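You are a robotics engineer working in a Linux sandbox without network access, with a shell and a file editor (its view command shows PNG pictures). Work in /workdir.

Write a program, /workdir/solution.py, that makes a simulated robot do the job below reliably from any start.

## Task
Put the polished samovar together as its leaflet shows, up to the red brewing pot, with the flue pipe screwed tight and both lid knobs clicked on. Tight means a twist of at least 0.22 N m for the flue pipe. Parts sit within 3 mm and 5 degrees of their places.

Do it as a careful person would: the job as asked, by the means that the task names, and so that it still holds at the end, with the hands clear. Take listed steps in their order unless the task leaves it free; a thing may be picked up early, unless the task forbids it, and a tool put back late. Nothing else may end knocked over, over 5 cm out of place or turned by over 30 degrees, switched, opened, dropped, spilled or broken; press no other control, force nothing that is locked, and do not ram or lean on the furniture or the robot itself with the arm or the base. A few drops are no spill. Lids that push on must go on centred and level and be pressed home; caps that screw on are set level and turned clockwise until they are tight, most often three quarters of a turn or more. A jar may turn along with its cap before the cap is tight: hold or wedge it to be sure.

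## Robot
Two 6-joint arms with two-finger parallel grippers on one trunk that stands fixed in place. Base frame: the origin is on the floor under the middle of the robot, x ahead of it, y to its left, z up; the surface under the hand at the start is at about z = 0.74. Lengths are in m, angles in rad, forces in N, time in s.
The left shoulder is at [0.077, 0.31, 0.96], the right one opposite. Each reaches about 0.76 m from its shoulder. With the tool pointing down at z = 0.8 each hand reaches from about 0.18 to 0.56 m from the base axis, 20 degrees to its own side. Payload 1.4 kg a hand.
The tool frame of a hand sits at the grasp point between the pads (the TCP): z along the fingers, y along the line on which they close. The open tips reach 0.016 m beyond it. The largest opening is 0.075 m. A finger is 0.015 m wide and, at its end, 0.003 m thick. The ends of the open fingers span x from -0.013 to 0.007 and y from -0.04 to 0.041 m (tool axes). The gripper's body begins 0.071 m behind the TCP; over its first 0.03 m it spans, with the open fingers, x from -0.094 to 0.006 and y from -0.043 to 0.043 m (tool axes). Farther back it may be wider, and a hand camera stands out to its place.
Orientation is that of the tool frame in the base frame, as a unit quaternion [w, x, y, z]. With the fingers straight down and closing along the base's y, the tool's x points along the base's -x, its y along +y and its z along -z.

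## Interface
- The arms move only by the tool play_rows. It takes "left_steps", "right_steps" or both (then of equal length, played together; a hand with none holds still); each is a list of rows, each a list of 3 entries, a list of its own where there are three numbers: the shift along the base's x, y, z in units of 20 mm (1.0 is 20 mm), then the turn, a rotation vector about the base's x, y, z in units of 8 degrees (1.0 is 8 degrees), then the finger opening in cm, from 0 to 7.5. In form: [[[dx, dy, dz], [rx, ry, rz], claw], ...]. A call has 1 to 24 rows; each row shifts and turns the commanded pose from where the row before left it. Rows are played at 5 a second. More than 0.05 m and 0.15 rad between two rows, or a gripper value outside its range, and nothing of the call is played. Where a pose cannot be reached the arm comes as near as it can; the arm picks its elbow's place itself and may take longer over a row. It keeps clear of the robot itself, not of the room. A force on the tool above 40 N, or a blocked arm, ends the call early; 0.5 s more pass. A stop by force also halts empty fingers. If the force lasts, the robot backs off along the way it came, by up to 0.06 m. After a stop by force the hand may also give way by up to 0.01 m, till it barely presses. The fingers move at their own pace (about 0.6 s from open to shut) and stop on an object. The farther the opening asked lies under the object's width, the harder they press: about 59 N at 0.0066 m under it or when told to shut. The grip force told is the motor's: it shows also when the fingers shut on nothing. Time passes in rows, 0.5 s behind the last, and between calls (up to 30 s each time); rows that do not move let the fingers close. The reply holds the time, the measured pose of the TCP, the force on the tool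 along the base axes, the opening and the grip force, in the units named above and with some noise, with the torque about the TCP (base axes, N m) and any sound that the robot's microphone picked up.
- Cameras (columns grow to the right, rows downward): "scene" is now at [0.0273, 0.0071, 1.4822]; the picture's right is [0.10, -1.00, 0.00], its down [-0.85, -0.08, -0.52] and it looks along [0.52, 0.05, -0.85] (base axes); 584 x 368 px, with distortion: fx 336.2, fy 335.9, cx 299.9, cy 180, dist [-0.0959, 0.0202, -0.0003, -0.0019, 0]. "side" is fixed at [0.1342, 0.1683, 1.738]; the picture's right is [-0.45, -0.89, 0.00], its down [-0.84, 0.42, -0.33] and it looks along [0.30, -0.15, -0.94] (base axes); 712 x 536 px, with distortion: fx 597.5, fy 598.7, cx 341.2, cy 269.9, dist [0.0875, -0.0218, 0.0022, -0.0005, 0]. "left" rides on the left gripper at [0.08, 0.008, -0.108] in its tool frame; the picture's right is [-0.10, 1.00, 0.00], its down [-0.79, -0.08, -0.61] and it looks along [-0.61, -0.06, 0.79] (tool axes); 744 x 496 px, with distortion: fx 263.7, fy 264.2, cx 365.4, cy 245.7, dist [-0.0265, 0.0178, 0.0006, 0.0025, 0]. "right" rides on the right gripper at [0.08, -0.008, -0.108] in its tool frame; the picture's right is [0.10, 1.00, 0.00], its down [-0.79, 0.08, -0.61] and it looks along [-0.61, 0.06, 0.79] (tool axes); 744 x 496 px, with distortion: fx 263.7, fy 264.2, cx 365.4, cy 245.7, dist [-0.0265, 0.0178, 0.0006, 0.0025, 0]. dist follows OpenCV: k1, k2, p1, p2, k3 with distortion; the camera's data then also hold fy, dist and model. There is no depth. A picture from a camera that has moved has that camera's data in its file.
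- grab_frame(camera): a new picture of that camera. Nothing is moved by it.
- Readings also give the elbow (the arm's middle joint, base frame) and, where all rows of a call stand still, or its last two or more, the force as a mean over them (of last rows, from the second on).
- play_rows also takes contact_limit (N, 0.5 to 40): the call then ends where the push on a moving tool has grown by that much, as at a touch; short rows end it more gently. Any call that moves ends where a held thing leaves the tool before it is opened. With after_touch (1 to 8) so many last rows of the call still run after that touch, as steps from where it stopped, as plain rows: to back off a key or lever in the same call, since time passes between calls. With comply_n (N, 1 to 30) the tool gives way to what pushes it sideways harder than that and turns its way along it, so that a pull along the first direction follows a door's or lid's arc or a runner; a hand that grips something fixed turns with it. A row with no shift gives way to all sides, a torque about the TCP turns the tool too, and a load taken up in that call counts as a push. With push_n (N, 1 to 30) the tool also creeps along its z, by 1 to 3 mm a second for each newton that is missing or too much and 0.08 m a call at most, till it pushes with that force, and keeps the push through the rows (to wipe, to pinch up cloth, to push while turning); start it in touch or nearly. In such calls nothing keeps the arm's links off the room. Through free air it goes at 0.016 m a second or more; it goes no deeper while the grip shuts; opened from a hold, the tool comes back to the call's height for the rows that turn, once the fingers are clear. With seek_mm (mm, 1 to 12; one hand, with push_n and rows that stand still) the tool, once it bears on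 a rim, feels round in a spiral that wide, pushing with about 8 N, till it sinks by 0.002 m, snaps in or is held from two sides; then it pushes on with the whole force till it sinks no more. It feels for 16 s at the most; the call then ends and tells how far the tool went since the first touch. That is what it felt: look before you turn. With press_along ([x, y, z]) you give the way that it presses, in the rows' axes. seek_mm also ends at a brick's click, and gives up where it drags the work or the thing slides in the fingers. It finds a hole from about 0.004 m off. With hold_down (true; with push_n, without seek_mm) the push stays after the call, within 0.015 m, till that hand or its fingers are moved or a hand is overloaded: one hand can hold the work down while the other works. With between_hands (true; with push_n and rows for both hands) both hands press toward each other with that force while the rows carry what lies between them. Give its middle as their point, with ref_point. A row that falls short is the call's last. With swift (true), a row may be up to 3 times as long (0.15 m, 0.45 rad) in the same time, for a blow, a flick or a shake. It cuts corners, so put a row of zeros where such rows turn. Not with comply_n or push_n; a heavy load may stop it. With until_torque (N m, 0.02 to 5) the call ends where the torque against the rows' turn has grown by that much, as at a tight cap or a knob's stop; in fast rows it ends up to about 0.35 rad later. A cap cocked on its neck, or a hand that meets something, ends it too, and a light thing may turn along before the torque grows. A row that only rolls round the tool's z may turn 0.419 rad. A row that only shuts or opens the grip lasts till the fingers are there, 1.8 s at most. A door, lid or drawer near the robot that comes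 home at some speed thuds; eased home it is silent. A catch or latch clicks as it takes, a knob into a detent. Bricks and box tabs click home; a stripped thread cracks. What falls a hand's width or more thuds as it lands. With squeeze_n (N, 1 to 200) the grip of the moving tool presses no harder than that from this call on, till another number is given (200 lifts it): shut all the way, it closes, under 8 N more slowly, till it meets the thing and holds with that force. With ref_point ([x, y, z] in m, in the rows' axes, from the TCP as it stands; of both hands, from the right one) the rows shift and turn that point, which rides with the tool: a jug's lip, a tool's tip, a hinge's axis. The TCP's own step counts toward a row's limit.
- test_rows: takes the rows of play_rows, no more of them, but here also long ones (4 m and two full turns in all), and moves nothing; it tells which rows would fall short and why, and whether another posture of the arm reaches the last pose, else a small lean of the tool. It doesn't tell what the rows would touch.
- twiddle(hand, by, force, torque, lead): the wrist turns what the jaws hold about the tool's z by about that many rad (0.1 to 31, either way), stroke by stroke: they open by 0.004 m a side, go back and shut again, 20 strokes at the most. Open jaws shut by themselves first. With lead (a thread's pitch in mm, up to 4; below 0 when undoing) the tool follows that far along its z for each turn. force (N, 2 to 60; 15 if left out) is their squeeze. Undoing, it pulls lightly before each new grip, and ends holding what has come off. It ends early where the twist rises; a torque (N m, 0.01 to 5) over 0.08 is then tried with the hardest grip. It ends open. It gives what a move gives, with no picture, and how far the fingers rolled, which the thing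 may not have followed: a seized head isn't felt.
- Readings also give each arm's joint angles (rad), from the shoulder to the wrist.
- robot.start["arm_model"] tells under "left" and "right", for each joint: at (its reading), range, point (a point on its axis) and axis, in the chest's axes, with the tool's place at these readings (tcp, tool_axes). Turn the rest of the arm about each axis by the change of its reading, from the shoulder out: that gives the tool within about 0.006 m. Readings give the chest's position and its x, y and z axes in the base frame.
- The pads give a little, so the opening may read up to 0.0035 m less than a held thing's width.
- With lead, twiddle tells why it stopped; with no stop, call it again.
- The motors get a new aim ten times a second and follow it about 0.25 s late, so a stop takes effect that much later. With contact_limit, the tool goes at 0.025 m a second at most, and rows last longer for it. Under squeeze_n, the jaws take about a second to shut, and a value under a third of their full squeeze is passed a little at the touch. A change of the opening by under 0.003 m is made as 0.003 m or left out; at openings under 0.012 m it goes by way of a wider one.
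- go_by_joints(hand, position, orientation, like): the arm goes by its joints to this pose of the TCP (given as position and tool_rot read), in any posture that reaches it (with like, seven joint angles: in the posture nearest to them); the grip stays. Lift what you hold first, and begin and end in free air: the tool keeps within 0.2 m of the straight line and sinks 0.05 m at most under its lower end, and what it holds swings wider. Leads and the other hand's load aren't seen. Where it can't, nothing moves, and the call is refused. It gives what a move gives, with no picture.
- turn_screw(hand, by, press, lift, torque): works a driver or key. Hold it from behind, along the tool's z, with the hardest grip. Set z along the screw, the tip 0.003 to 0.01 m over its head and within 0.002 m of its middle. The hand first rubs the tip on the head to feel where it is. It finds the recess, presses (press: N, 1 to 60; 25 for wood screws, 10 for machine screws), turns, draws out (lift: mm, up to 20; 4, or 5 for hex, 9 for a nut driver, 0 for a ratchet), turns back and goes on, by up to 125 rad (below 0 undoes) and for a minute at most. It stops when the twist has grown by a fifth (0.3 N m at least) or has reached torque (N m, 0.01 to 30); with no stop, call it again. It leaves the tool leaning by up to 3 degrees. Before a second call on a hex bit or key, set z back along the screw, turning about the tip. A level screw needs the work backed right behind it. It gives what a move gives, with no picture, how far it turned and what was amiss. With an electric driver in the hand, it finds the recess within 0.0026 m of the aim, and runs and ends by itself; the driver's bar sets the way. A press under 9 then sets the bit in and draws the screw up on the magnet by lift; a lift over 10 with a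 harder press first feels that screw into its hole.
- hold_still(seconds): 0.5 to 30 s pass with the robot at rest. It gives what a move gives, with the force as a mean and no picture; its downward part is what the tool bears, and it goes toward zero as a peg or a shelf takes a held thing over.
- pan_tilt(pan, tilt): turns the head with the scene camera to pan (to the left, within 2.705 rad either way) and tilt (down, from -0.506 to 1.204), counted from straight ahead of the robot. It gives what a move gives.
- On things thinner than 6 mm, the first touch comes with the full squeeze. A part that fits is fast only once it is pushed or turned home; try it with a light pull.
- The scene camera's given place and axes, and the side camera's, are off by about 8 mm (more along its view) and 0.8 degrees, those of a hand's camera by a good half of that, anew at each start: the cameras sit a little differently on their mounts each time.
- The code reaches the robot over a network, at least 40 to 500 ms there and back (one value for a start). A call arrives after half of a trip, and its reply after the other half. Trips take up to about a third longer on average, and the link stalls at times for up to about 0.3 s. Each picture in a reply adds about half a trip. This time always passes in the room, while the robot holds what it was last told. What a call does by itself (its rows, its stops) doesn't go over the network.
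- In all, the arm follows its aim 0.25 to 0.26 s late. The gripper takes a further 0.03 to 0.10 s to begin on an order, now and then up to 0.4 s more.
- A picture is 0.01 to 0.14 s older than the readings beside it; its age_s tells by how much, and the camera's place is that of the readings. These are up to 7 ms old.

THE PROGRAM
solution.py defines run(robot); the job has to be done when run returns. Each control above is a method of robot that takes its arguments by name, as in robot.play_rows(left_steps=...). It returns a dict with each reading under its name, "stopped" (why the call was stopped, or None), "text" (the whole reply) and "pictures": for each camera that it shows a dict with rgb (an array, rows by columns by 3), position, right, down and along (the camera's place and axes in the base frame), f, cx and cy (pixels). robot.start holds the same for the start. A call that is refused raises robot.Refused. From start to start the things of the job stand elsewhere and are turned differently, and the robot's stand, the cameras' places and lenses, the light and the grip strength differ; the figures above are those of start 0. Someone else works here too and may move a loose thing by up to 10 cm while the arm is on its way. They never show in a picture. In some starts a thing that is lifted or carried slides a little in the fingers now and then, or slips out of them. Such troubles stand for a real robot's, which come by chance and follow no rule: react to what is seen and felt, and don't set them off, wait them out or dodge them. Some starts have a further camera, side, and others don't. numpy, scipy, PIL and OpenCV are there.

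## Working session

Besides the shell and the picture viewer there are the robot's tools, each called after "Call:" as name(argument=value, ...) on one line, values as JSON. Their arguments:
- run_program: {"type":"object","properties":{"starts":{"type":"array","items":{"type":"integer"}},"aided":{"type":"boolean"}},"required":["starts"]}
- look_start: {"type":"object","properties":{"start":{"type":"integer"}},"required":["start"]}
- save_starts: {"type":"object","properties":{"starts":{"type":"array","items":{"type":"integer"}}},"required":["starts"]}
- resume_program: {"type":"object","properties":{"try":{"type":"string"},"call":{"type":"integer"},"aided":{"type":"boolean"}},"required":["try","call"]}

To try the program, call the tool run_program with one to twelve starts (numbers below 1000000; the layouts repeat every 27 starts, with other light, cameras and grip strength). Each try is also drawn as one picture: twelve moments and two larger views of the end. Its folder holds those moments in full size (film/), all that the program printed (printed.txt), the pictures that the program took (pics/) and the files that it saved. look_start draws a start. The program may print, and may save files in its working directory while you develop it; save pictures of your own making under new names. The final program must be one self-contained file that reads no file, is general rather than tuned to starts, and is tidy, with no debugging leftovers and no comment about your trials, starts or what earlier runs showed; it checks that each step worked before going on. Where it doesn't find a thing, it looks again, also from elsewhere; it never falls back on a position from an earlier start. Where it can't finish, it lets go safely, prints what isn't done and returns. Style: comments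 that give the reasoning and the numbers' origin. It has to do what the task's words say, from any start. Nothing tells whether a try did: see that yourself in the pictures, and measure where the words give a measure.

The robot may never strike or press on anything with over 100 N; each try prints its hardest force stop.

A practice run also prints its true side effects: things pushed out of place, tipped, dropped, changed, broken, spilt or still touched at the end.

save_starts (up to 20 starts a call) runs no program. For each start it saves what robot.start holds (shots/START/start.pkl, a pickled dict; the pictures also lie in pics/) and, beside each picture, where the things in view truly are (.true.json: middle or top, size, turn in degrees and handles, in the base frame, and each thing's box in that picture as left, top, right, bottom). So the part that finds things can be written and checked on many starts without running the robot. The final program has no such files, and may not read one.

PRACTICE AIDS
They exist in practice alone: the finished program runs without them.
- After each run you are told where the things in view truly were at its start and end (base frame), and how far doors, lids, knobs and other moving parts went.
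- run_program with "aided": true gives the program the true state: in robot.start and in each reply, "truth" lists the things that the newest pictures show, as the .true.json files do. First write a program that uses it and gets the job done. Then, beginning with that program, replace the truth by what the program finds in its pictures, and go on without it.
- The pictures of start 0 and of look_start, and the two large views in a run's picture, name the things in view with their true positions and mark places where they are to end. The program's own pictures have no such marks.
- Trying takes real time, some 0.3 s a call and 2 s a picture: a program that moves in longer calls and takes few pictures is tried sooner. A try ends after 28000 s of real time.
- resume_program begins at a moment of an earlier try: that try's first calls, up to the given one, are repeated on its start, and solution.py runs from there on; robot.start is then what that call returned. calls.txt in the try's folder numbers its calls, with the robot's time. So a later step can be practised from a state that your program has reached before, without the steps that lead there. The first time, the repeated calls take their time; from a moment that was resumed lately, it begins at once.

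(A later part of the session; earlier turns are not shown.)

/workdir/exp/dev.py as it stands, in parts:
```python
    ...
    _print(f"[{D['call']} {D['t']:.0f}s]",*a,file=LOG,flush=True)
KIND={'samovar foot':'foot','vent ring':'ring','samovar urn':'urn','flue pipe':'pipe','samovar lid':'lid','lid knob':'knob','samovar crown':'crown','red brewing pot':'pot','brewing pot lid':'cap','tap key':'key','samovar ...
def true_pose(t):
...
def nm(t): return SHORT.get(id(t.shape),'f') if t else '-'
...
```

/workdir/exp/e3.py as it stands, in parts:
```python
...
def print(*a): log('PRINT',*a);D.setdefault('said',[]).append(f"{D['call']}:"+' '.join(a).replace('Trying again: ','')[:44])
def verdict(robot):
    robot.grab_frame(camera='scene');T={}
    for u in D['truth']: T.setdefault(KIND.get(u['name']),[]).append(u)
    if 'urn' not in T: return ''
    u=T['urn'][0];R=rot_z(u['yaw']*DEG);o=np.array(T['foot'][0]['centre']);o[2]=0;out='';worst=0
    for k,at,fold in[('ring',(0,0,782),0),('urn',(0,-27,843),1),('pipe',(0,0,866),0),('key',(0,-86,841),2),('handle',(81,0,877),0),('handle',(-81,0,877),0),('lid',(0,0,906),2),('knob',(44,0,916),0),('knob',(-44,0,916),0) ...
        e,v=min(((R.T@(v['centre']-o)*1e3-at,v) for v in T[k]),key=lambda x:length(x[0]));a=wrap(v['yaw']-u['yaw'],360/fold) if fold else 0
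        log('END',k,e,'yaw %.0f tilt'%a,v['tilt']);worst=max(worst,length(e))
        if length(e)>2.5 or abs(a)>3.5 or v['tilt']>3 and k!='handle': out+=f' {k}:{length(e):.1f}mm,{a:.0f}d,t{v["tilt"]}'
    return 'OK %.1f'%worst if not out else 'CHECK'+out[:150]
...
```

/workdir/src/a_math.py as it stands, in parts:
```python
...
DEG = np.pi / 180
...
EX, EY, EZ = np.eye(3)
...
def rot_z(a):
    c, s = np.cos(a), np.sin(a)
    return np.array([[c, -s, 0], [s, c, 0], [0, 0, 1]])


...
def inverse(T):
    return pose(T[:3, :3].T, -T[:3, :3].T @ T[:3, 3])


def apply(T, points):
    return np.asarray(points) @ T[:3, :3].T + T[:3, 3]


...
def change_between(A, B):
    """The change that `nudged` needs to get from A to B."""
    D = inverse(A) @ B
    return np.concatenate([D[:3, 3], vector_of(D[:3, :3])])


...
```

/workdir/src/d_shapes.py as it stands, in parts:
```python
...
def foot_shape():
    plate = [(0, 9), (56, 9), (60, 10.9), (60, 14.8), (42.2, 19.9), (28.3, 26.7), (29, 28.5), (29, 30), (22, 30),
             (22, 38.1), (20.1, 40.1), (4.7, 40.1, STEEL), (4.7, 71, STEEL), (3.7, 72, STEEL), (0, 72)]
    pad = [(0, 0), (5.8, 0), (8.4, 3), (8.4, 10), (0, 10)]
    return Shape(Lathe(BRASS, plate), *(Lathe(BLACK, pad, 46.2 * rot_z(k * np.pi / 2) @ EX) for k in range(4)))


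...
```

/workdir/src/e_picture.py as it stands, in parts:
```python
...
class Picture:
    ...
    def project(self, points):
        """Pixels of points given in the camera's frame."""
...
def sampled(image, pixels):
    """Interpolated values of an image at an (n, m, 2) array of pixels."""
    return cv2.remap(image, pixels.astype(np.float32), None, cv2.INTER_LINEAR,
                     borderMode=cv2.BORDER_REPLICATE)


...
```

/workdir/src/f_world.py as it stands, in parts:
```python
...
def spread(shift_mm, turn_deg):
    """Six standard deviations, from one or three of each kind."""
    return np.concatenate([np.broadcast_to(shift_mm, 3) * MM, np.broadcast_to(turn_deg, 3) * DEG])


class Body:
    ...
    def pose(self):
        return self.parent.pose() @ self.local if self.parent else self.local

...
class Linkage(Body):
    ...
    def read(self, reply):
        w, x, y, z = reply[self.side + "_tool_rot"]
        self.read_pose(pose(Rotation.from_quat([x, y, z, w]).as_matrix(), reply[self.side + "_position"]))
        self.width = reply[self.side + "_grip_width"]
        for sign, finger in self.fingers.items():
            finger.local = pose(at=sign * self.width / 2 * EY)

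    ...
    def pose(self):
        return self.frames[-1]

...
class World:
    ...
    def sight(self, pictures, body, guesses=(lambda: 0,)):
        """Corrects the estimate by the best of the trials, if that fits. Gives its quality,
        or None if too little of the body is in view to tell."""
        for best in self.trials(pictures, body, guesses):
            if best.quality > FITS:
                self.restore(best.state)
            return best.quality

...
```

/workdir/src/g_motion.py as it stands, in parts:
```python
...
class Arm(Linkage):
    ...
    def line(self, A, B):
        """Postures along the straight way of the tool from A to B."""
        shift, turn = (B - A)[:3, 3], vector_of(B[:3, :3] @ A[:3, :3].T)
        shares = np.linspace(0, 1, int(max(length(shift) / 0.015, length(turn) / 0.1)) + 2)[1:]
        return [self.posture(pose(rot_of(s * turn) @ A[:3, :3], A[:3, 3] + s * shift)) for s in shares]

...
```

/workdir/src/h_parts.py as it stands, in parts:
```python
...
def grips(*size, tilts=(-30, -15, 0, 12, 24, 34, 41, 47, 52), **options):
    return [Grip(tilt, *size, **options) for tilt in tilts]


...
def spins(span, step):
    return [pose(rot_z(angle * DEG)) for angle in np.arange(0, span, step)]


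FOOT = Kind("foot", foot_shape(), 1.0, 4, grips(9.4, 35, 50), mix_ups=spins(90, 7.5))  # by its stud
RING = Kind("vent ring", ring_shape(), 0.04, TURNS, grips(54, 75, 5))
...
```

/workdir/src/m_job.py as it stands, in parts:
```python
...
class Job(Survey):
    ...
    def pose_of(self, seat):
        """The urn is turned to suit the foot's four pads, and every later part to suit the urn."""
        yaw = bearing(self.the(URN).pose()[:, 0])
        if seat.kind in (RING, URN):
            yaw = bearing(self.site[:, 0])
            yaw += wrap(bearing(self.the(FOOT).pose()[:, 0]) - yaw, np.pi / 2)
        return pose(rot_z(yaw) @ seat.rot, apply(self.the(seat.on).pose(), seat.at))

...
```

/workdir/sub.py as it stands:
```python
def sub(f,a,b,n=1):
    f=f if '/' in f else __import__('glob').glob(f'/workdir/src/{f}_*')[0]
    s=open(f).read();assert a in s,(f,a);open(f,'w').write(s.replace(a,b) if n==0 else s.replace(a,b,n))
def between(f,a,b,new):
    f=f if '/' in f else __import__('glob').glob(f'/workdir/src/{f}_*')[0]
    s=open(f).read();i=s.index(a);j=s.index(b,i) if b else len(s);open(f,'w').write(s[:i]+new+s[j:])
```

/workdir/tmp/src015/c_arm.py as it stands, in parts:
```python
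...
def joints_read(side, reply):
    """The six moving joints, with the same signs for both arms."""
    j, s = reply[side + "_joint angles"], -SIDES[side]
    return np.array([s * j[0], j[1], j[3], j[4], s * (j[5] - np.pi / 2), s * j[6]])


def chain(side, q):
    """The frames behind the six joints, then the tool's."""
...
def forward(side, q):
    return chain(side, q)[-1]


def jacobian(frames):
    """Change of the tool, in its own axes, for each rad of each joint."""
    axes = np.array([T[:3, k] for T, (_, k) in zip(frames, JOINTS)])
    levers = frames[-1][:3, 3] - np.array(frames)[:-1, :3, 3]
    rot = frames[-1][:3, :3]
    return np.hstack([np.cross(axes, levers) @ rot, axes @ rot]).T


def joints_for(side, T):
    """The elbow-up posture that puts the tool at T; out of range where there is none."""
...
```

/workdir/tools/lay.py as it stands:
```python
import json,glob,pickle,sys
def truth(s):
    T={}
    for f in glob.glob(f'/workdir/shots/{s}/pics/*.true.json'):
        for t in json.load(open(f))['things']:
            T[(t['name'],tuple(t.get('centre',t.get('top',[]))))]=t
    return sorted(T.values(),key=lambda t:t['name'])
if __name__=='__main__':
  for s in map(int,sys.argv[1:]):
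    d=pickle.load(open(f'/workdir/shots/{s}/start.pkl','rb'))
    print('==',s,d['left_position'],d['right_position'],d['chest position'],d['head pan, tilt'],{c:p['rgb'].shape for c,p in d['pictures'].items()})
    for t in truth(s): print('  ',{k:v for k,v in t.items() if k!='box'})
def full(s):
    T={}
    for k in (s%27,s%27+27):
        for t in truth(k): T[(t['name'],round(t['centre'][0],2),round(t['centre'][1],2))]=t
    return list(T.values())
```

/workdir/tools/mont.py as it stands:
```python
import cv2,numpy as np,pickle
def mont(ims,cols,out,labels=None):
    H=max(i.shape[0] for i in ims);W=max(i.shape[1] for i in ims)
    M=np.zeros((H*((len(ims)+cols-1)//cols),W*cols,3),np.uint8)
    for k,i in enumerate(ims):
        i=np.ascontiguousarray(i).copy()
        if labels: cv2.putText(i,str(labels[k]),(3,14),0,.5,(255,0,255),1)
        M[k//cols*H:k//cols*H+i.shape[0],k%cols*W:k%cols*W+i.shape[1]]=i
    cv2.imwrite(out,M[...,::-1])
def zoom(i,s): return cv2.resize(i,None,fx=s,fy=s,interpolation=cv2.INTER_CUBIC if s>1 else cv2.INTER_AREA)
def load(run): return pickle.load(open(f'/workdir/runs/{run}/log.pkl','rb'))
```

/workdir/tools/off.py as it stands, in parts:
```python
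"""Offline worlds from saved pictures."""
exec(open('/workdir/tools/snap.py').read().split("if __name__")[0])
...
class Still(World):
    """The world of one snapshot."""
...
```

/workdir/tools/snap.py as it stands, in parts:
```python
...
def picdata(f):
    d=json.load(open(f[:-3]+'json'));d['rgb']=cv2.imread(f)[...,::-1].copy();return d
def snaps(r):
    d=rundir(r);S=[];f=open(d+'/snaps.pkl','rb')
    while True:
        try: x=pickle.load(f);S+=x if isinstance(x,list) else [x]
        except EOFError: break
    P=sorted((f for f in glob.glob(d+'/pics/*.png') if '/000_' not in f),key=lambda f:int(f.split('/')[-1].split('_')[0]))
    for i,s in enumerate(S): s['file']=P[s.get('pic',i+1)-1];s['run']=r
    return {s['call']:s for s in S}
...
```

```bash
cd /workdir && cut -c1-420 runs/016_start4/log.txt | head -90
```

```text
[1 1s] === STATE 0foot cpu 1
[1 1s]   way l 1 [ 1.3 -0.1  1.8  1.2  0.   0. ]
[2 6s]   way r 1 [-1.3 -0.1  1.8  1.2 -0.  -0. ]
[4 9s] look s | FIND leaflet [753.  -32.8 873.2] | FIND lid [ 435.3 -145.3  753. ] | FIND foot [459.3   4.1 780.5] | FIND urn [464.7 277.6 796. ] | FIND pot [ 274.7 -242.7  769. ] | FIND holder [ 564.5 -203.9  742.2] | FIND crown [294.7 -79.6 754.5] | FIND ring [311.8   9.3 752. ] | FIND pipe [439.3 121.2 757. ] | FIND cap [ 479.  -305.7  754.5] | FIND key [553.8  31.5 751.6] | FIND knob NO | FIND knob NO
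[4 9s]   way l 1 [-0.5  0.1  1.6  1.2  0.  -0. ]
[6 25s] look l urn73 pipe48 foot77 hold77 lid72 pot70 ring77 key73 crow76 cap64
[6 25s]   way l 1 [ 1.3 -0.1  1.8  1.2  0.   0. ]
[7 29s]   way r 1 [0.5 0.1 1.6 1.2 0.  0. ]
[9 34s] look r hold72 lid74 foot75 urn68 pipe46 crow74 ring77 key73 cap82 hand64 hand66
[9 34s] VIEW knob left d 0.24 el 50 apart [] cpu 0.1
[9 34s]   way r 1 [-1.3 -0.1  1.8  1.2 -0.  -0. ]
[10 38s]   way l 1 [-1.1  1.   0.8  1.1 -0.  -0.1]
[13 46s] look l foot71 pot65 crow77 lid69 hold75 hand62 cap76 | FIND knob NO | FIND knob NO
[13 46s] VIEW knob right d 0.19 el 50 apart [74] cpu 0.6
[13 46s]   way l 1 [ 1.3 -0.1  1.8  1.2  0.   0. ]
[15 54s]   way r 1 [ 0.1  0.8  1.4  0.3  0.1 -0.7]
[17 59s] look r hold73 hand68 hand64 foot79 urn61 pipe63 key73 | FIND knob [604.8 -37.7 749.5] | FIND knob NO
[17 59s] VIEW knob left d 0.24 el 50 apart [] cpu 0.1
[17 59s]   way r 1 [-1.3 -0.1  1.8  1.2 -0.  -0. ]
[18 65s]   way l 1 [-1.1  1.   0.9  1.1 -0.  -0.1]
[21 72s] look l foot75 pot14 crow77 lid67 hold75 hand65 cap78 | pot q17 d0.0,0.0 [ 267.9 -245.9  740. ] t0.1 true [ 316. -290.] [740. 798.] t0 y139.0 | FIND pot [ 317.  -277.8  768.9] | FIND knob NO
[21 72s] VIEW knob left d 0.19 el 36 apart [53] cpu 0.7
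[21 72s]   way l 1 [-0.8  1.3  0.6  0.1 -0.2  0.7]
[23 77s] look l hold63 hand65 hand70 cap63 | FIND knob NO
[23 77s] VIEW knob left d 0.24 el 50 apart [78, 91] cpu 0.0
[23 77s]   way l 2 [-0.6  0.1  2.3  0.5 -0.1  0.4]
[25 82s] look l urn69 pipe42 foot67 ring73 lid66 | pipe q42 d0.0,0.0 [510.1 122.1 756.9] t89.9 true [442. 105.] [740. 774.] t90 y3.0 | FIND knob [280.9 192.7 749.5]
[25 82s] VIEW pot right d 0.22 el 50 apart [] cpu 0.0
[25 82s]   way l 2 [ 1.3 -0.1  1.8  1.2  0.   0. ]
[26 88s]   way r 1 [-0.3  0.2  2.2  0.6  0.  -0.3]
[28 91s] look r hold83 lid71 foot75 cap62 | pot q16 d0.0,0.0 [ 319.  -279.9  740. ] t0.0 true [ 349. -311.] [740. 798.] t0 y138.0 | TURN pot lead 0.0 yaw 140
[28 91s] VIEW pot right d 0.22 el 50 apart [75] cpu 0.0
[28 91s]   way r 2 [ 0.2  0.4  2.   0.6 -0.1  1. ]
[30 94s] look r lid72 foot72 hold76 key73 | pot q13 d0.0,0.0 [ 318.5 -280.2  740. ] t0.0 true [ 349. -311.] [740. 798.] t0 y138.0 | TURN pot lead 0.0 yaw 140
[30 94s] VIEW pot right d 0.27 el 36 apart [73, 73] cpu 0.0
[30 94s]   way r 1 [ 0.1  1.   1.1  1.4 -0.1 -1.5]
[32 100s] look r hold75 lid71 cap76 hand66 | pot q71 d39.3,1.3 [ 351.9 -300.7  740.6] t0.1 true [ 349. -311.] [740. 798.] t0 y138.0 | TURN pot lead 29.1 yaw 139
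[32 100s] VIEW lid right d 0.21 el 50 apart [] cpu 0.0
[32 100s]   way r 1 [ 0.1  0.7  1.5  0.8 -0.   0. ]
[34 105s] look r hold76 foot75 cap77 hand69 | lid q72 d0.1,0.0 [ 429.1 -144.7  740.1] t0.1 true [ 427. -156.] [740. 766.] t0 y-80.0 | TURN lid lead 8.0 yaw 100
[34 105s] VIEW foot left d 0.22 el 24 apart [] cpu 0.0
[34 105s]   way r 1 [-1.3 -0.1  1.8  1.2 -0.  -0. ]
[35 110s]   way l 2 [-0.7  0.4  2.1  0.  -0.  -0.1]
[37 115s] look l pipe43 ring77 crow75 lid63 hold74 | foot q73 d0.1,0.2 [454.3   3.  739.8] t0.1 true [453.  -9.] [740. 812.] t0 y-92.0 | TURN foot lead 2.7 yaw 59
[37 115s] VIEW key left d 0.21 el 50 apart [] cpu 0.0
[37 115s]   way l 1 [-0.5  1.2  0.6  1.1  0.  -0.8]
[39 119s] look l foot10 pipe18 urn3 lid10 hold13 hand13 hand20 | key q21 d0.0,0.0 [556.2  26.2 740. ] t0.0 true [555.  13.] [740. 795.] t0 y-128.0 | TURN key lead 0.0 yaw 52
[39 119s] VIEW key left d 0.21 el 50 apart [55] cpu 0.0
[39 119s]   way l 2 [-0.5  1.1  0.8  0.6 -0.1  0.6]
[41 124s] look l foot77 hold78 lid70 pot58 | key q69 d0.6,0.1 [556.   26.6 740. ] t0.0 true [555.  13.] [740. 795.] t0 y-128.0 | TURN key lead 23.6 yaw -128
[41 124s] VIEW pipe left d 0.22 el 50 apart [] cpu 0.0
[41 124s]   way l 2 [-0.7  0.6  1.6  0.7 -0.  -0.1]
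[43 127s] look l urn40 foot76 ring77 lid72 crow72 | pipe q38 d0.0,0.0 [509.4 122.3 756.9] t89.9 true [442. 105.] [740. 774.] t90 y3.0 | TURN pipe lead 14.1 yaw 4
[43 127s] VIEW urn left d 0.24 el 50 apart [] cpu 0.0
[43 127s]   way l 2 [ 0.3  0.6  1.4  0.9 -0.  -0.1]
[45 131s] look l | urn q68 d0.2,0.0 [459.8 270.6 740.2] t0.3 true [450. 284.] [740. 852.] t0 y-156.0 | TURN urn lead 32.5 yaw -156
[45 131s] === STATE 0surveyed cpu 25
[45 131s] MOVE ring left cost 1.5 tilt 0 w 54 from [312.6   6.6] to [329.2 335.2 740. ]
[45 131s]   way l 3 [-1.   0.7  1.5  0.8  0.   0.3]
[47 138s] look l pipe44 foot76 ring76 crow73 lid59 key78 | pipe q52 d0.2,0.0 [373.8 113.7 757. ] t90.1 true [442. 105.] [740. 774.] t90 y3.0
[48 140s]   glide l err [-2.   1.6 -2.9] z 782.4 [-3.9, 5.3, 1.6] L
[49 141s]   glide l err [-1.4  1.9 -1.7] z 783.7 [-1.2, 1.2, -0.7] L
[50 142s]   glide l err [ 1.  -1.1  0.4] z 785.8 [0.5, 1.6, -1.7] L
[51 142s] look l pipe52 foot76 | ring q74 d0.2,0.0 [312.7   6.6 739.9] t0.1 true [312.  -5.] [740. 764.] t0 y21.0
[52 144s]   glide l err [-1.3 -0.8  0.6] z 760.9 [1.2, 0.1, 1.2] L
[53 145s]   glide l err [-0.4  0.3 -0.7] z 759.6 [1.5, -2.4, -0.2] L
[57 148s]   opening 44.0 width 52.7 54.6
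[58 150s]   glide l err [-0.9  0.7 -1.7] z 778.2 [0.8, -1.3, -1.9] 
[59 150s] look l pipe55 foot75 | ring q75 d0.7,0.1 [312.4   7.5 777.5] t0.4 true [312.  -4.] [777. 801.] t0 y21.0
[59 150s]   way l 3 [ 0.2  0.4  2.2  0.5 -0.  -0.7]
[61 157s] VIEW ring right d 0.31 el 36 apart [30] cpu 0.4
[61 157s]   way r 1 [ 0.9  1.   0.8  1.1 -0.1  0.7]
[65 164s] look lr urn55 urn75 pipe68 | ring q77 d0.2,0.3 [327.2 334.4 759.3] t0.9 true [330. 322.] [759. 784.] t1 y141.0
[66 166s]   glide l err [ 0.5  0.6 -1. ] z 744.0 [-0.8, -0.4, 0.7] L
[68 166s] look lr urn55 urn76 pipe68 | ring q73 d0.0,0.1 [329.9 335.8 744. ] t0.3 true [332. 324.] [744. 768.] t1 y141.0
[69 168s]   glide l err [0.8 0.7 1.4] z 739.9 [1.6, -0.2, 2.6] 
[70 169s]   bear 3 z 740.1 [0.3, 0.3, 1.2]
[73 172s]   opening 75.0 width 74.9 0.1
[74 173s]   glide l err [0.  0.2 0.6] z 801.2 [-0.1, 0.1, -3.1] 
[76 173s] look lr urn60 urn76 pipe67 | ring q77 d0.7,2.4 [330.5 336.3 739.8] t0.2 true [333. 324.] [740. 764.] t0 y141.0
[76 173s] MOVE foot left cost 0.4 tilt 24 w 9 from [453.8   3.3] to [340.3  30.  740. ]
[76 173s]   way r 1 [-1.3 -0.1  1.8  1.2 -0.  -0. ]
[78 181s]   way l 3 [-0.7  0.7  1.4  0.5  0.1  0.1]
[80 186s] look l pipe71 foot77 lid70 key71 crow70 knob80
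[81 187s]   glide l err [0.9 0.1 3.7] z 838.4 [1.8, -1.0, 1.2] L
[82 188s]   glide l err [0.3 0.2 1.2] z 835.9 [-3.4, 3.3, 0.0] L
[83 188s] look l pipe73 lid70 | foot q77 d0.0,0.0 [454.2   3.2 740.1] t0.2 true [453.  -9.] [740. 812.] t0 y-92.0
[84 190s]   glide l err [0.4 0.1 1.3] z 808.1 [0.3, -0.1, 1.9] L
[89 195s]   opening 0.0 width 9.2 57.4
[90 199s]   glide l err [-3.6  4.2 -7.3] z 772.8 [0.1, -0.5, -12.8] 
```

```bash
cd /workdir && for s in 0 1 2 4 5 6; do echo == $s; grep -o "TURN [a-z]* lead [0-9.]* yaw [-0-9]*" runs/016_start$s/log.txt | tr '\n' ';'; grep -o "FIND leaflet [^|]*" runs/016_start$s/log.txt; grep -o "FIND [a-z]* NO" runs/016_start$s/log.txt; done
```

```text
== 0
TURN key lead 18.0 yaw 5;TURN pot lead 50.6 yaw -79;TURN lid lead 7.4 yaw 92;TURN pipe lead 15.6 yaw -62;TURN foot lead 0.4 yaw 61;TURN foot lead 0.2 yaw 61;TURN foot lead 0.1 yaw 61;TURN urn lead 1.2 yaw 89;TURN urn lead 21.0 yaw 89;FIND leaflet [769.1  77.6 873.2] 
== 1
TURN key lead 21.1 yaw 20;TURN pot lead 21.6 yaw -87;TURN lid lead 3.8 yaw 87;TURN foot lead 4.0 yaw 69;TURN pipe lead 16.0 yaw -166;TURN urn lead 1.2 yaw 87;TURN urn lead 24.9 yaw -93;FIND leaflet [706.6  62.  873.2] 
== 2
TURN lid lead 7.1 yaw 88;TURN pot lead 59.1 yaw -59;TURN key lead 23.7 yaw -17;TURN foot lead 3.6 yaw -10;TURN pipe lead 11.2 yaw -10;TURN urn lead 0.3 yaw 105;TURN urn lead 17.0 yaw -75;FIND leaflet [786.5  50.2 873.2] 
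== 4
TURN pot lead 0.0 yaw 140;TURN pot lead 0.0 yaw 140;TURN pot lead 29.1 yaw 139;TURN lid lead 8.0 yaw 100;TURN foot lead 2.7 yaw 59;TURN key lead 0.0 yaw 52;TURN key lead 23.6 yaw -128;TURN pipe lead 14.1 yaw 4;TURN urn lead 32.5 yaw -156;FIND leaflet [753.  -32.8 873.2] 
FIND knob NO
FIND knob NO
FIND knob NO
FIND knob NO
FIND knob NO
FIND knob NO
FIND knob NO
== 5
TURN pot lead 36.0 yaw -156;TURN lid lead 4.6 yaw 95;TURN key lead 21.0 yaw -130;TURN foot lead 0.2 yaw 59;TURN foot lead 1.4 yaw 120;TURN foot lead 0.1 yaw 120;TURN pipe lead 23.2 yaw 168;TURN urn lead 26.8 yaw -173;FIND leaflet [745.9   5.7 873.2] 
== 6
TURN key lead 17.8 yaw -175;TURN pot lead 17.3 yaw -120;TURN lid lead 5.2 yaw 89;TURN foot lead 1.3 yaw 22;TURN foot lead 1.3 yaw 81;TURN foot lead 0.0 yaw 81;TURN pipe lead 13.9 yaw -140;TURN urn lead 33.8 yaw -174;FIND leaflet [809.6 223.1 873.2] 
```

```bash
cd /workdir && export OMP_NUM_THREADS=1; grep -h "TURN foot" runs/016_start*/log.txt | cut -c1-20 | tr '\n' ' '; cat tools/snap.py | head -50
```

```text
[22 75s] look r crow [26 90s] look l pipe [30 105s] look r lid [19 58s] look l pipe [21 68s] look r lid7 [37 115s] look l pip [22 70s] look r hold [26 84s] look l pipe [28 88s] look l lid7 [19 57s] look l urn6 [23 70s] look r lid8 [28 88s] look l pipe """Offline access to a dev run's looks."""
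import sys,os,glob,json,pickle,time
os.environ['OMP_NUM_THREADS']=os.environ['OPENBLAS_NUM_THREADS']='1'
sys.path.insert(0,'/workdir/tools')
from mont import *
for f in sorted(glob.glob('/workdir/src/*.py')): exec(compile(open(f).read(),f,'exec'))
np.set_printoptions(precision=1,suppress=True,linewidth=170)
SH={k:globals()[k.upper()].shape for k in 'foot ring urn pipe lid knob crown pot cap key handle holder leaflet'.split()}
def rundir(r):
    r=str(r).split('.');return glob.glob(f'/workdir/runs/{int(r[0]):03d}_start'+(r[1] if r[1:] else '*'))[0]
def picdata(f):
    d=json.load(open(f[:-3]+'json'));d['rgb']=cv2.imread(f)[...,::-1].copy();return d
def snaps(r):
    d=rundir(r);S=[];f=open(d+'/snaps.pkl','rb')
    while True:
        try: x=pickle.load(f);S+=x if isinstance(x,list) else [x]
        except EOFError: break
    P=sorted((f for f in glob.glob(d+'/pics/*.png') if '/000_' not in f),key=lambda f:int(f.split('/')[-1].split('_')[0]))
    for i,s in enumerate(S): s['file']=P[s.get('pic',i+1)-1];s['run']=r
    return {s['call']:s for s in S}
def placed_of(F):
    pl=[(SH[t[0]],t[1]) for t in F['things']]
    if F.get('tool') is not None: pl+=[(FINGERS[s],F['tool']@pose(at=s*F['width']/2*EY)) for s in(-1,1)]+[(PALM,F['tool'])]
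    return pl
def outlines(F,pic,far=.5,fingers=False):
    pl=placed_of(F);O=[]
    for k in range(len(F['things'])+2*fingers):
        if length(apply(pl[k][1],pl[k][0].centre)-F['cam'][:3,3])>far: continue
        o=Outline(pic,F['cam'],[pl[k]]+pl[:k]+pl[k+1:]);o.k=k;o.name=F['things'][k][0] if k<len(F['things']) else 'f'
        if len(o.pixels)>10: O.append(o)
    return O
def overlay(F,kind=None,S=400,pad=14,dots=True):
    data=picdata(F['file']);pic=Picture(data);O=outlines(F,pic,1.5,F.get('tool') is not None);sg=-1 if F.get('tool') is not None else 1
    if kind:
        t=min((t for t in F['things'] if t[0]==kind),key=lambda t:length(t[1][:3,3]-(F['cam'] if sg>0 else F['tool'])[:3,3]))
        px=pic.project(apply(inverse(F['cam'])@t[1],SH[kind].skin));lo=px.min(0)-pad;hi=px.max(0)+pad
    else: lo,hi=np.zeros(2),pic.size
    s=S/(hi-lo).max()*sg;c=(lo+hi)/2;H=S if kind else S*2//3
    M=np.array([[s,0,S/2-s*c[0]],[0,s,H/2-s*c[1]]]);im=cv2.warpAffine(data['rgb'],M,(S,H),flags=cv2.INTER_CUBIC)
    for o in O*dots:
        for p,g in zip(o.pixels,o.signed): cv2.circle(im,tuple(np.round((M[:,:2]@p+M[:,2])*16).astype(int)),12,(0,255,255) if g else (255,0,255),-1,cv2.LINE_AA,4)
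    return im
if __name__=='__main__':
    # snap.py "RUN.START:call:kind ..." [size] [pad] [dots]
    sel=[x.split(':') for x in sys.argv[1].split()];a=[int(x) for x in sys.argv[2:]];size=a[0] if a else 400
    mont([overlay(snaps(r)[int(c)],k,size,*a[1:]) for r,c,k in sel],min(len(sel),1600//size),'/workdir/tmp/a.png',sys.argv[1].split())
```

```bash
cd /workdir && python tools/snap.py "16.0:22:foot 16.0:26:foot 16.0:30:foot 16.5:22:foot 16.5:26:foot 16.5:28:foot" 500
```

```text
(no output)
```

View /workdir/tmp/a.png

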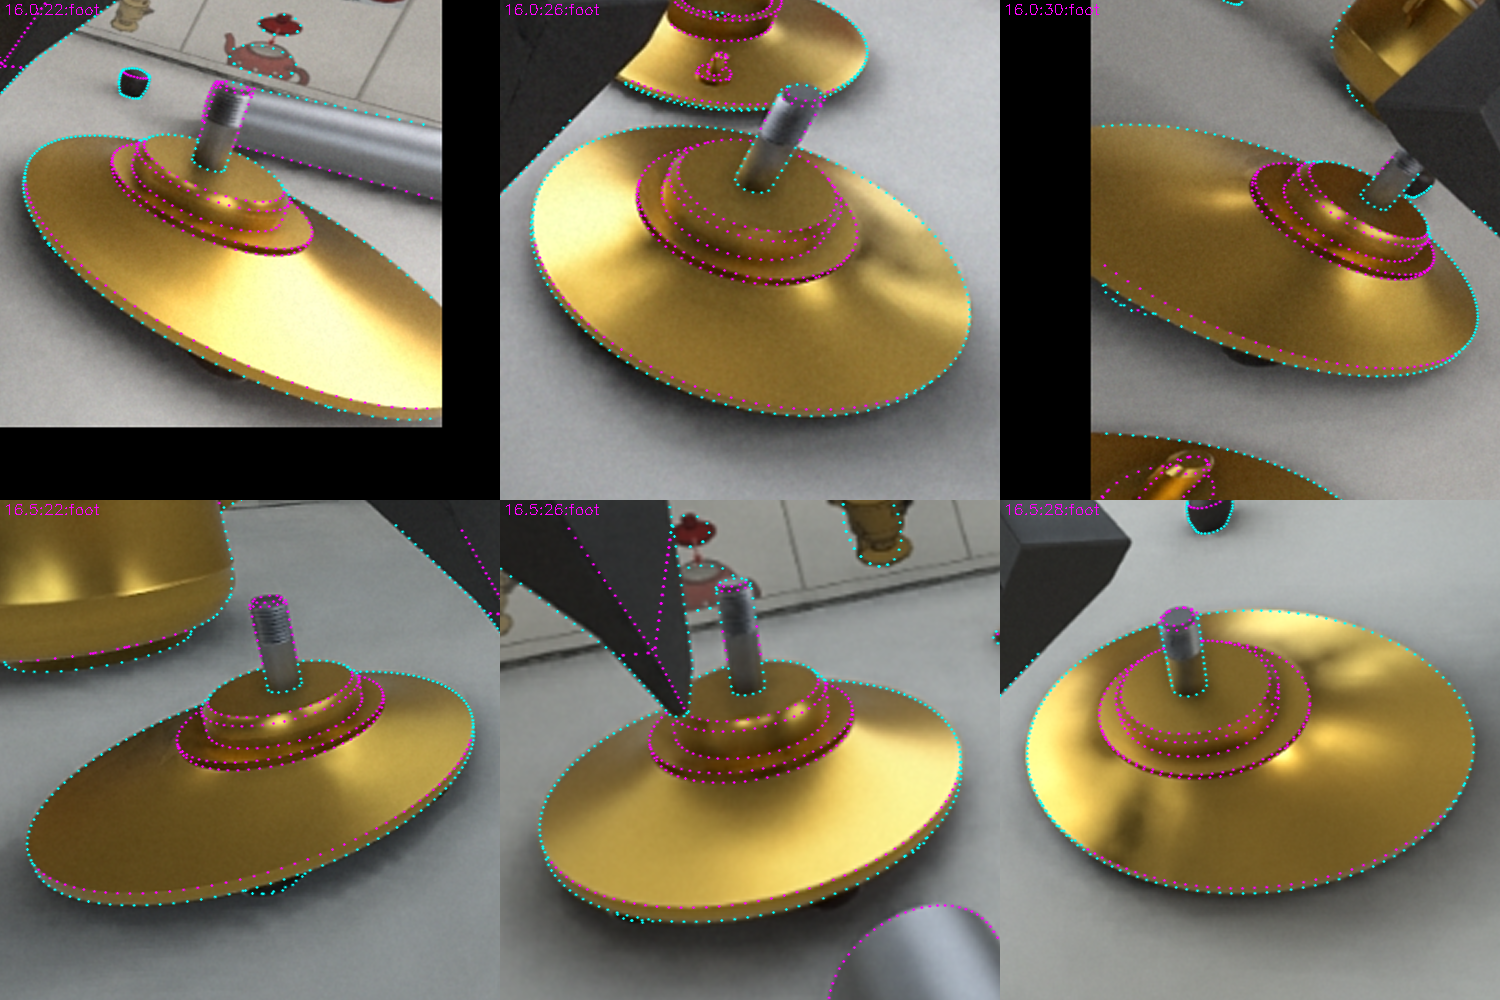

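```bash
cd /workdir && export OMP_NUM_THREADS=1 && cat > tmp/pads.py <<'E'
import sys;sys.path.insert(0,'/workdir/tools')
from snap import *
ims=[];names=[]
for r,cs in {'16.0':(22,30),'16.1':(19,),'16.2':(21,),'16.4':(37,),'16.5':(22,26),'16.6':(19,23)}.items():
    S=snaps(r)
    for c in cs:
        F=S[c];d=picdata(F['file']);pic=Picture(d)
        T=[t[1] for t in F['things'] if t[0]=='foot'][0];yaw=[u for u in F['truth'] if u['name']=='samovar foot'][0]['yaw']
        T=pose(rot_z(yaw*DEG),T[:3,3])
        a,rr=np.meshgrid(np.arange(0,360,.25)*DEG,np.linspace(.040,.062,88))
        P=np.dstack([rr*np.cos(a),rr*np.sin(a),0*a+.001])
        im=sampled(d['rgb'],pic.project(apply(inverse(F['cam'])@T,P)))
        im=np.clip(im*1.8,0,255).astype(np.uint8)
        for k in range(0,360,30): cv2.line(im,(k*4,78),(k*4,88),(255,0,0),1+(k%90==0))
        cv2.putText(im,f'{r}:{c}',(0,12),0,.45,(255,0,255));ims.append(im)
cv2.imwrite('tmp/a.png',np.vstack(ims)[...,::-1])
E
python tmp/pads.py
```

```text
(no output)
```

View /workdir/tmp/a.png

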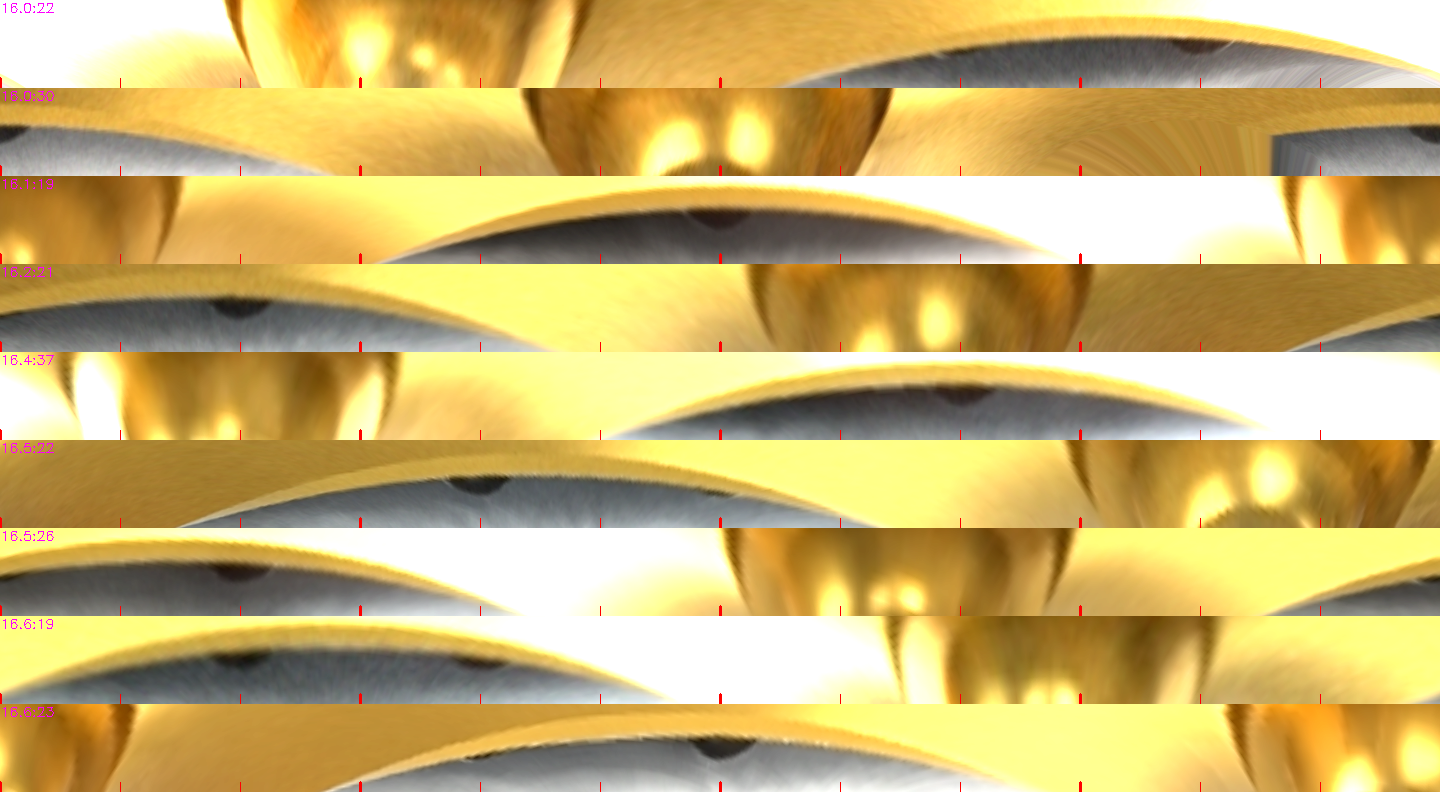

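```bash
cd /workdir && export OMP_NUM_THREADS=1 && python - <<'E'
from sub import *
sub('d',"rot_z(k * np.pi / 2) @ EX) for k in range(4)))","rot_z(k * np.pi / 3) @ EX) for k in range(6)))")
sub('h',"foot_shape(), 1.0, 4, grips(9.4, 35, 50), mix_ups=spins(90, 7.5))","foot_shape(), 1.0, 6, grips(9.4, 35, 50), mix_ups=spins(60, 7.5))")
sub('m',"foot's four pads","foot's six pads")
sub('m',"- yaw, np.pi / 2)","- yaw, np.pi / 3)")
sub('/workdir/exp/e3.py',"('foot',(0,0,776),4)","('foot',(0,0,776),6)")
E
python tools/snap.py "16.4:39: 16.4:4:" 800
```

```text
(no output)
```

View /workdir/tmp/a.png

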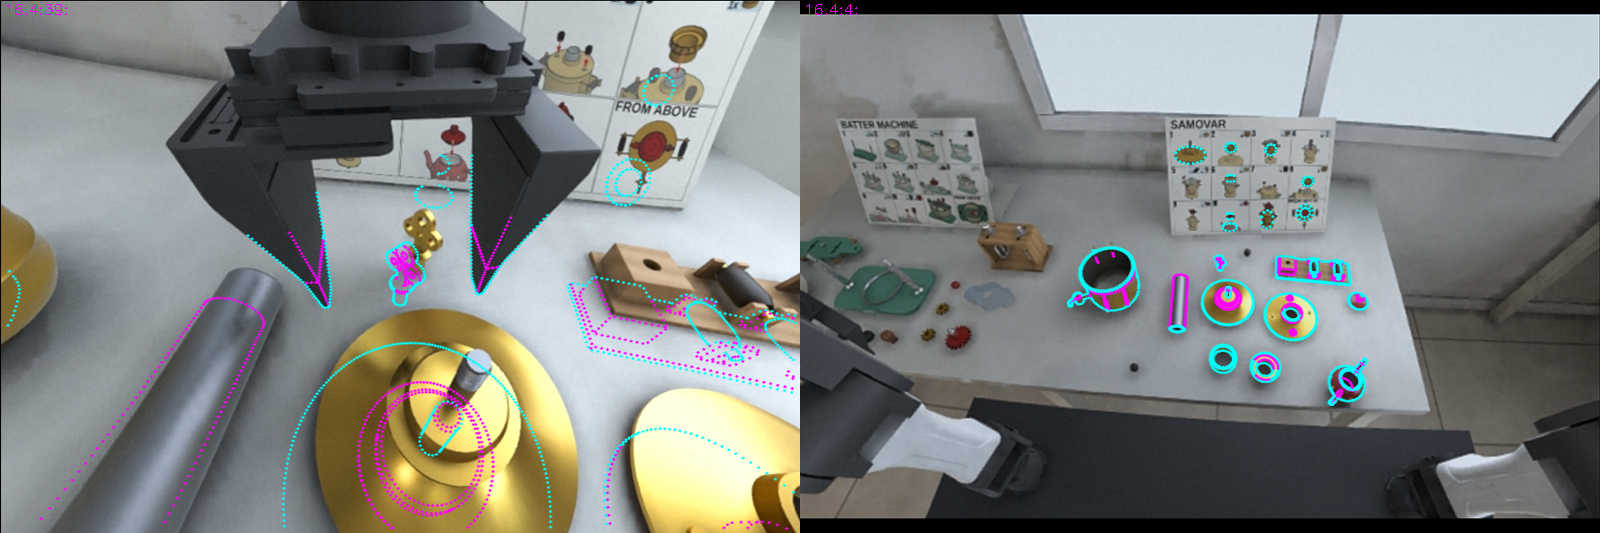

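```bash
cd /workdir && export OMP_NUM_THREADS=1 && sed -n 36,42p runs/016_start4/calls.txt | cut -c1-200; cat tools/off.py; cat > tmp/t.py <<'E'
import sys;sys.path.insert(0,'/workdir/tools')
from snap import *
np.set_printoptions(precision=3)
S=snaps('16.4')
st=pickle.load(open('shots/4/start.pkl','rb'))
mount=inverse(forward('left',joints_read('left',st)))@Picture(st['pictures']['left']).told
for c in (23,37,39,41):
    d=picdata(S[c]['file']);p=Picture(d);T=p.told@inverse(mount);q=joints_for('left',T)
    print(c,d.get('age_s'),q,change_between(T,forward('left',q)),T[:3,3],S[c]['tool'][:3,3])
E
python tmp/t.py
```

```text
36 115.4 s play_rows
37 115.5 s grab_frame
38 118.9 s play_rows
39 119.0 s grab_frame
40 123.7 s play_rows
41 123.8 s grab_frame
42 126.9 s play_rows
"""Offline worlds from saved pictures."""
exec(open('/workdir/tools/snap.py').read().split("if __name__")[0])
import lay
_d=open('/workdir/exp/dev.py').read();exec(_d[_d.index('KIND={'):_d.index('class Spy')])
def scene_files(run='015'): return {int(d.split('start')[1]):sorted(glob.glob(d+'/pics/*scene.png'))[1] for d in sorted(glob.glob(f'/workdir/runs/{run}_*'))}
def true_world(start,data):
    w=World();pic=Picture(data);cam=Body(w,None,pic.told,spread((8,8,14),.8));pic.camera=cam
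    for u in lay.full(start):
        if u['name'] in KIND:
            t=Thing(w,globals()[KIND[u['name']].upper()]);T=true_pose(u);w.reset(t,None,T,spread((.5,.5,.1),(.05,.05,.5)),pose(at=T[:3,3]));t.found=True
    q={nm(t):w.sight([pic],t) for t in sorted(w.things,key=lambda t:(t.kind is PIPE,-t.shape.radius))}
    return w,pic,cam,q
class Still(World):
    """The world of one snapshot."""
    def __init__(s,F,doubt=spread(.7,.2)):
        super().__init__();s.cam=Body(s,None,F['cam'],doubt);s.extra=placed_of(F)[len(F['things']):];s.pic=Picture(picdata(F['file']),s.cam)
        for k,T,q,par in F['things']:
            t=Thing(s,globals()[k.upper()]);s.reset(t,None,T,spread(.5,.5));t.found=True;t.q=q;t.par=par
    def placed(s,*a): return super().placed(*a)+s.extra
23 0.026 [-0.816  1.314  0.61   0.116 -0.169  0.684] [-0.  0. -0.  0.  0.  0.] [ 0.593 -0.185  0.863] [ 0.602 -0.161  0.841]
37 0.016 [-0.741  0.371  2.099  0.003 -0.046 -0.142] [ 0.  0.  0. -0.  0. -0.] [0.378 0.011 0.836] [0.387 0.035 0.823]
39 0.021 [-0.513  1.165  0.669  1.074  0.021 -0.808] [-0. -0. -0.  0. -0. -0.] [0.514 0.004 0.818] [0.516 0.026 0.812]
41 0.018 [-0.489  1.05   0.864  0.564 -0.115  0.621] [ 0.  0. -0.  0.  0.  0.] [0.626 0.049 0.857] [0.63  0.069 0.846]
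```

```bash
cd /workdir && export OMP_NUM_THREADS=1 && cat > tmp/t.py <<'E'
import sys;sys.path.insert(0,'/workdir/tools')
exec(open('tools/off.py').read())
np.set_printoptions(precision=2)
S=snaps('16.4');F=S[39]
w=Still(F,spread(15,4))
for k in ('foot','key','holder','lid','pipe'):
    t=[t for t in w.things if nm(t)==k][0];print(k,w.sight([w.pic],t))
mount=inverse(F['tool'])@F['cam'];T=w.cam.pose()@inverse(mount)
d=change_between(F['tool'],T);print(d/spread(1,1),(T-F['tool'])[:3,3]*1e3)
q=joints_for('left',F['tool']);print(np.linalg.solve(jacobian(chain('left',q)),d)/DEG)
print([c[:3,3] for c in chain('left',q)],F['cam'][:3,3])
E
python tmp/t.py; ls runs/016_start4/ runs/016_start4/film
```

```text
foot 0.7719812912550609
key 0.707585956657038
holder 0.7452486979264488
lid 0.6930123996884946
pipe 0.7871310591188215
[13.37 11.9  11.93 -2.69  2.24  0.02] [-13.84   7.22 -14.8 ]
[-0.19 -1.37  5.92 -1.11 -0.62 -0.06]
[array([0.06, 0.3 , 0.96]), array([0.08, 0.29, 0.96]), array([0.3 , 0.18, 1.04]), array([0.52, 0.06, 1.05]), array([0.54, 0.05, 0.98]), array([0.54, 0.05, 0.98]), array([0.52, 0.03, 0.81])] [0.42 0.02 0.91]
runs/016_start4/:
calls.txt
film
film.png
log.txt
pics
printed.txt
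snaps.pkl
solution.py
state_0foot.pkl
state_0surveyed.pkl

runs/016_start4/film:
00_0s.png
01_9s.png
02_44s.png
03_59s.png
04_77s.png
05_94s.png
06_119s.png
07_139s.png
08_165s.png
09_186s.png
10_227s.png
11_227s.png
```

View /workdir/runs/016_start4/film/06_119s.png

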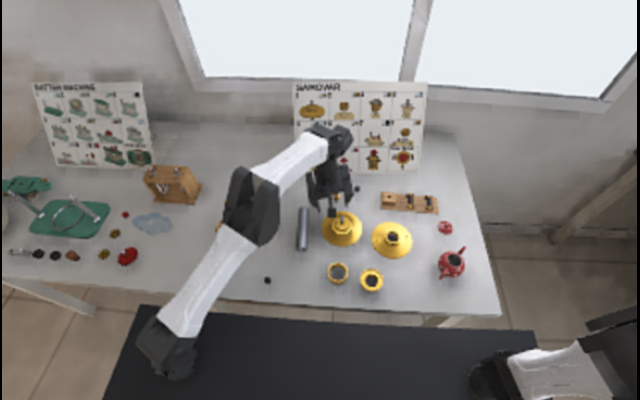

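```bash
cd /workdir && for s in 0 1 2 4 5 6; do grep -B1 -E "look [lr] ([a-z]+[0-3]?[0-9] ){2,}" runs/016_start$s/log.txt | cut -c1-150; done; cat runs/016_start4/pics/*left.json | head -c 600
```

```text
[37 115s]   way l 1 [-0.5  1.2  0.6  1.1  0.  -0.8]
[39 119s] look l foot10 pipe18 urn3 lid10 hold13 hand13 hand20 | key q21 d0.0,0.0 [556.2  26.2 740. ] t0.0 true [555.  13.] [740. 795.] t0 y-128.0 | T
{"position": [0.2428, 0.1007, 1.0748], "right": [0.0982, 0.9951, 0.0041], "down": [0.7785, -0.0795, 0.6225], "along": [0.6199, -0.058, -0.7826], "f": 263.7, "cx": 365.4, "cy": 245.7, "fy": 264.2, "dist": [-0.0265, 0.0178, 0.0006, 0.0025, 0], "model": "radial", "age_s": 0.044}{"position": [0.2475, 0.2058, 1.0904], "right": [0.5601, 0.8282, 0.0179], "down": [0.5059, -0.359, 0.7843], "along": [0.6561, -0.4302, -0.6201], "f": 263.7, "cx": 365.4, "cy": 245.7, "fy": 264.2, "dist": [-0.0265, 0.0178, 0.0006, 0.0025, 0], "model": "radial", "age_s": 0.036}{"position": [0.2379, -0.0651, 0.9352], "right":
```

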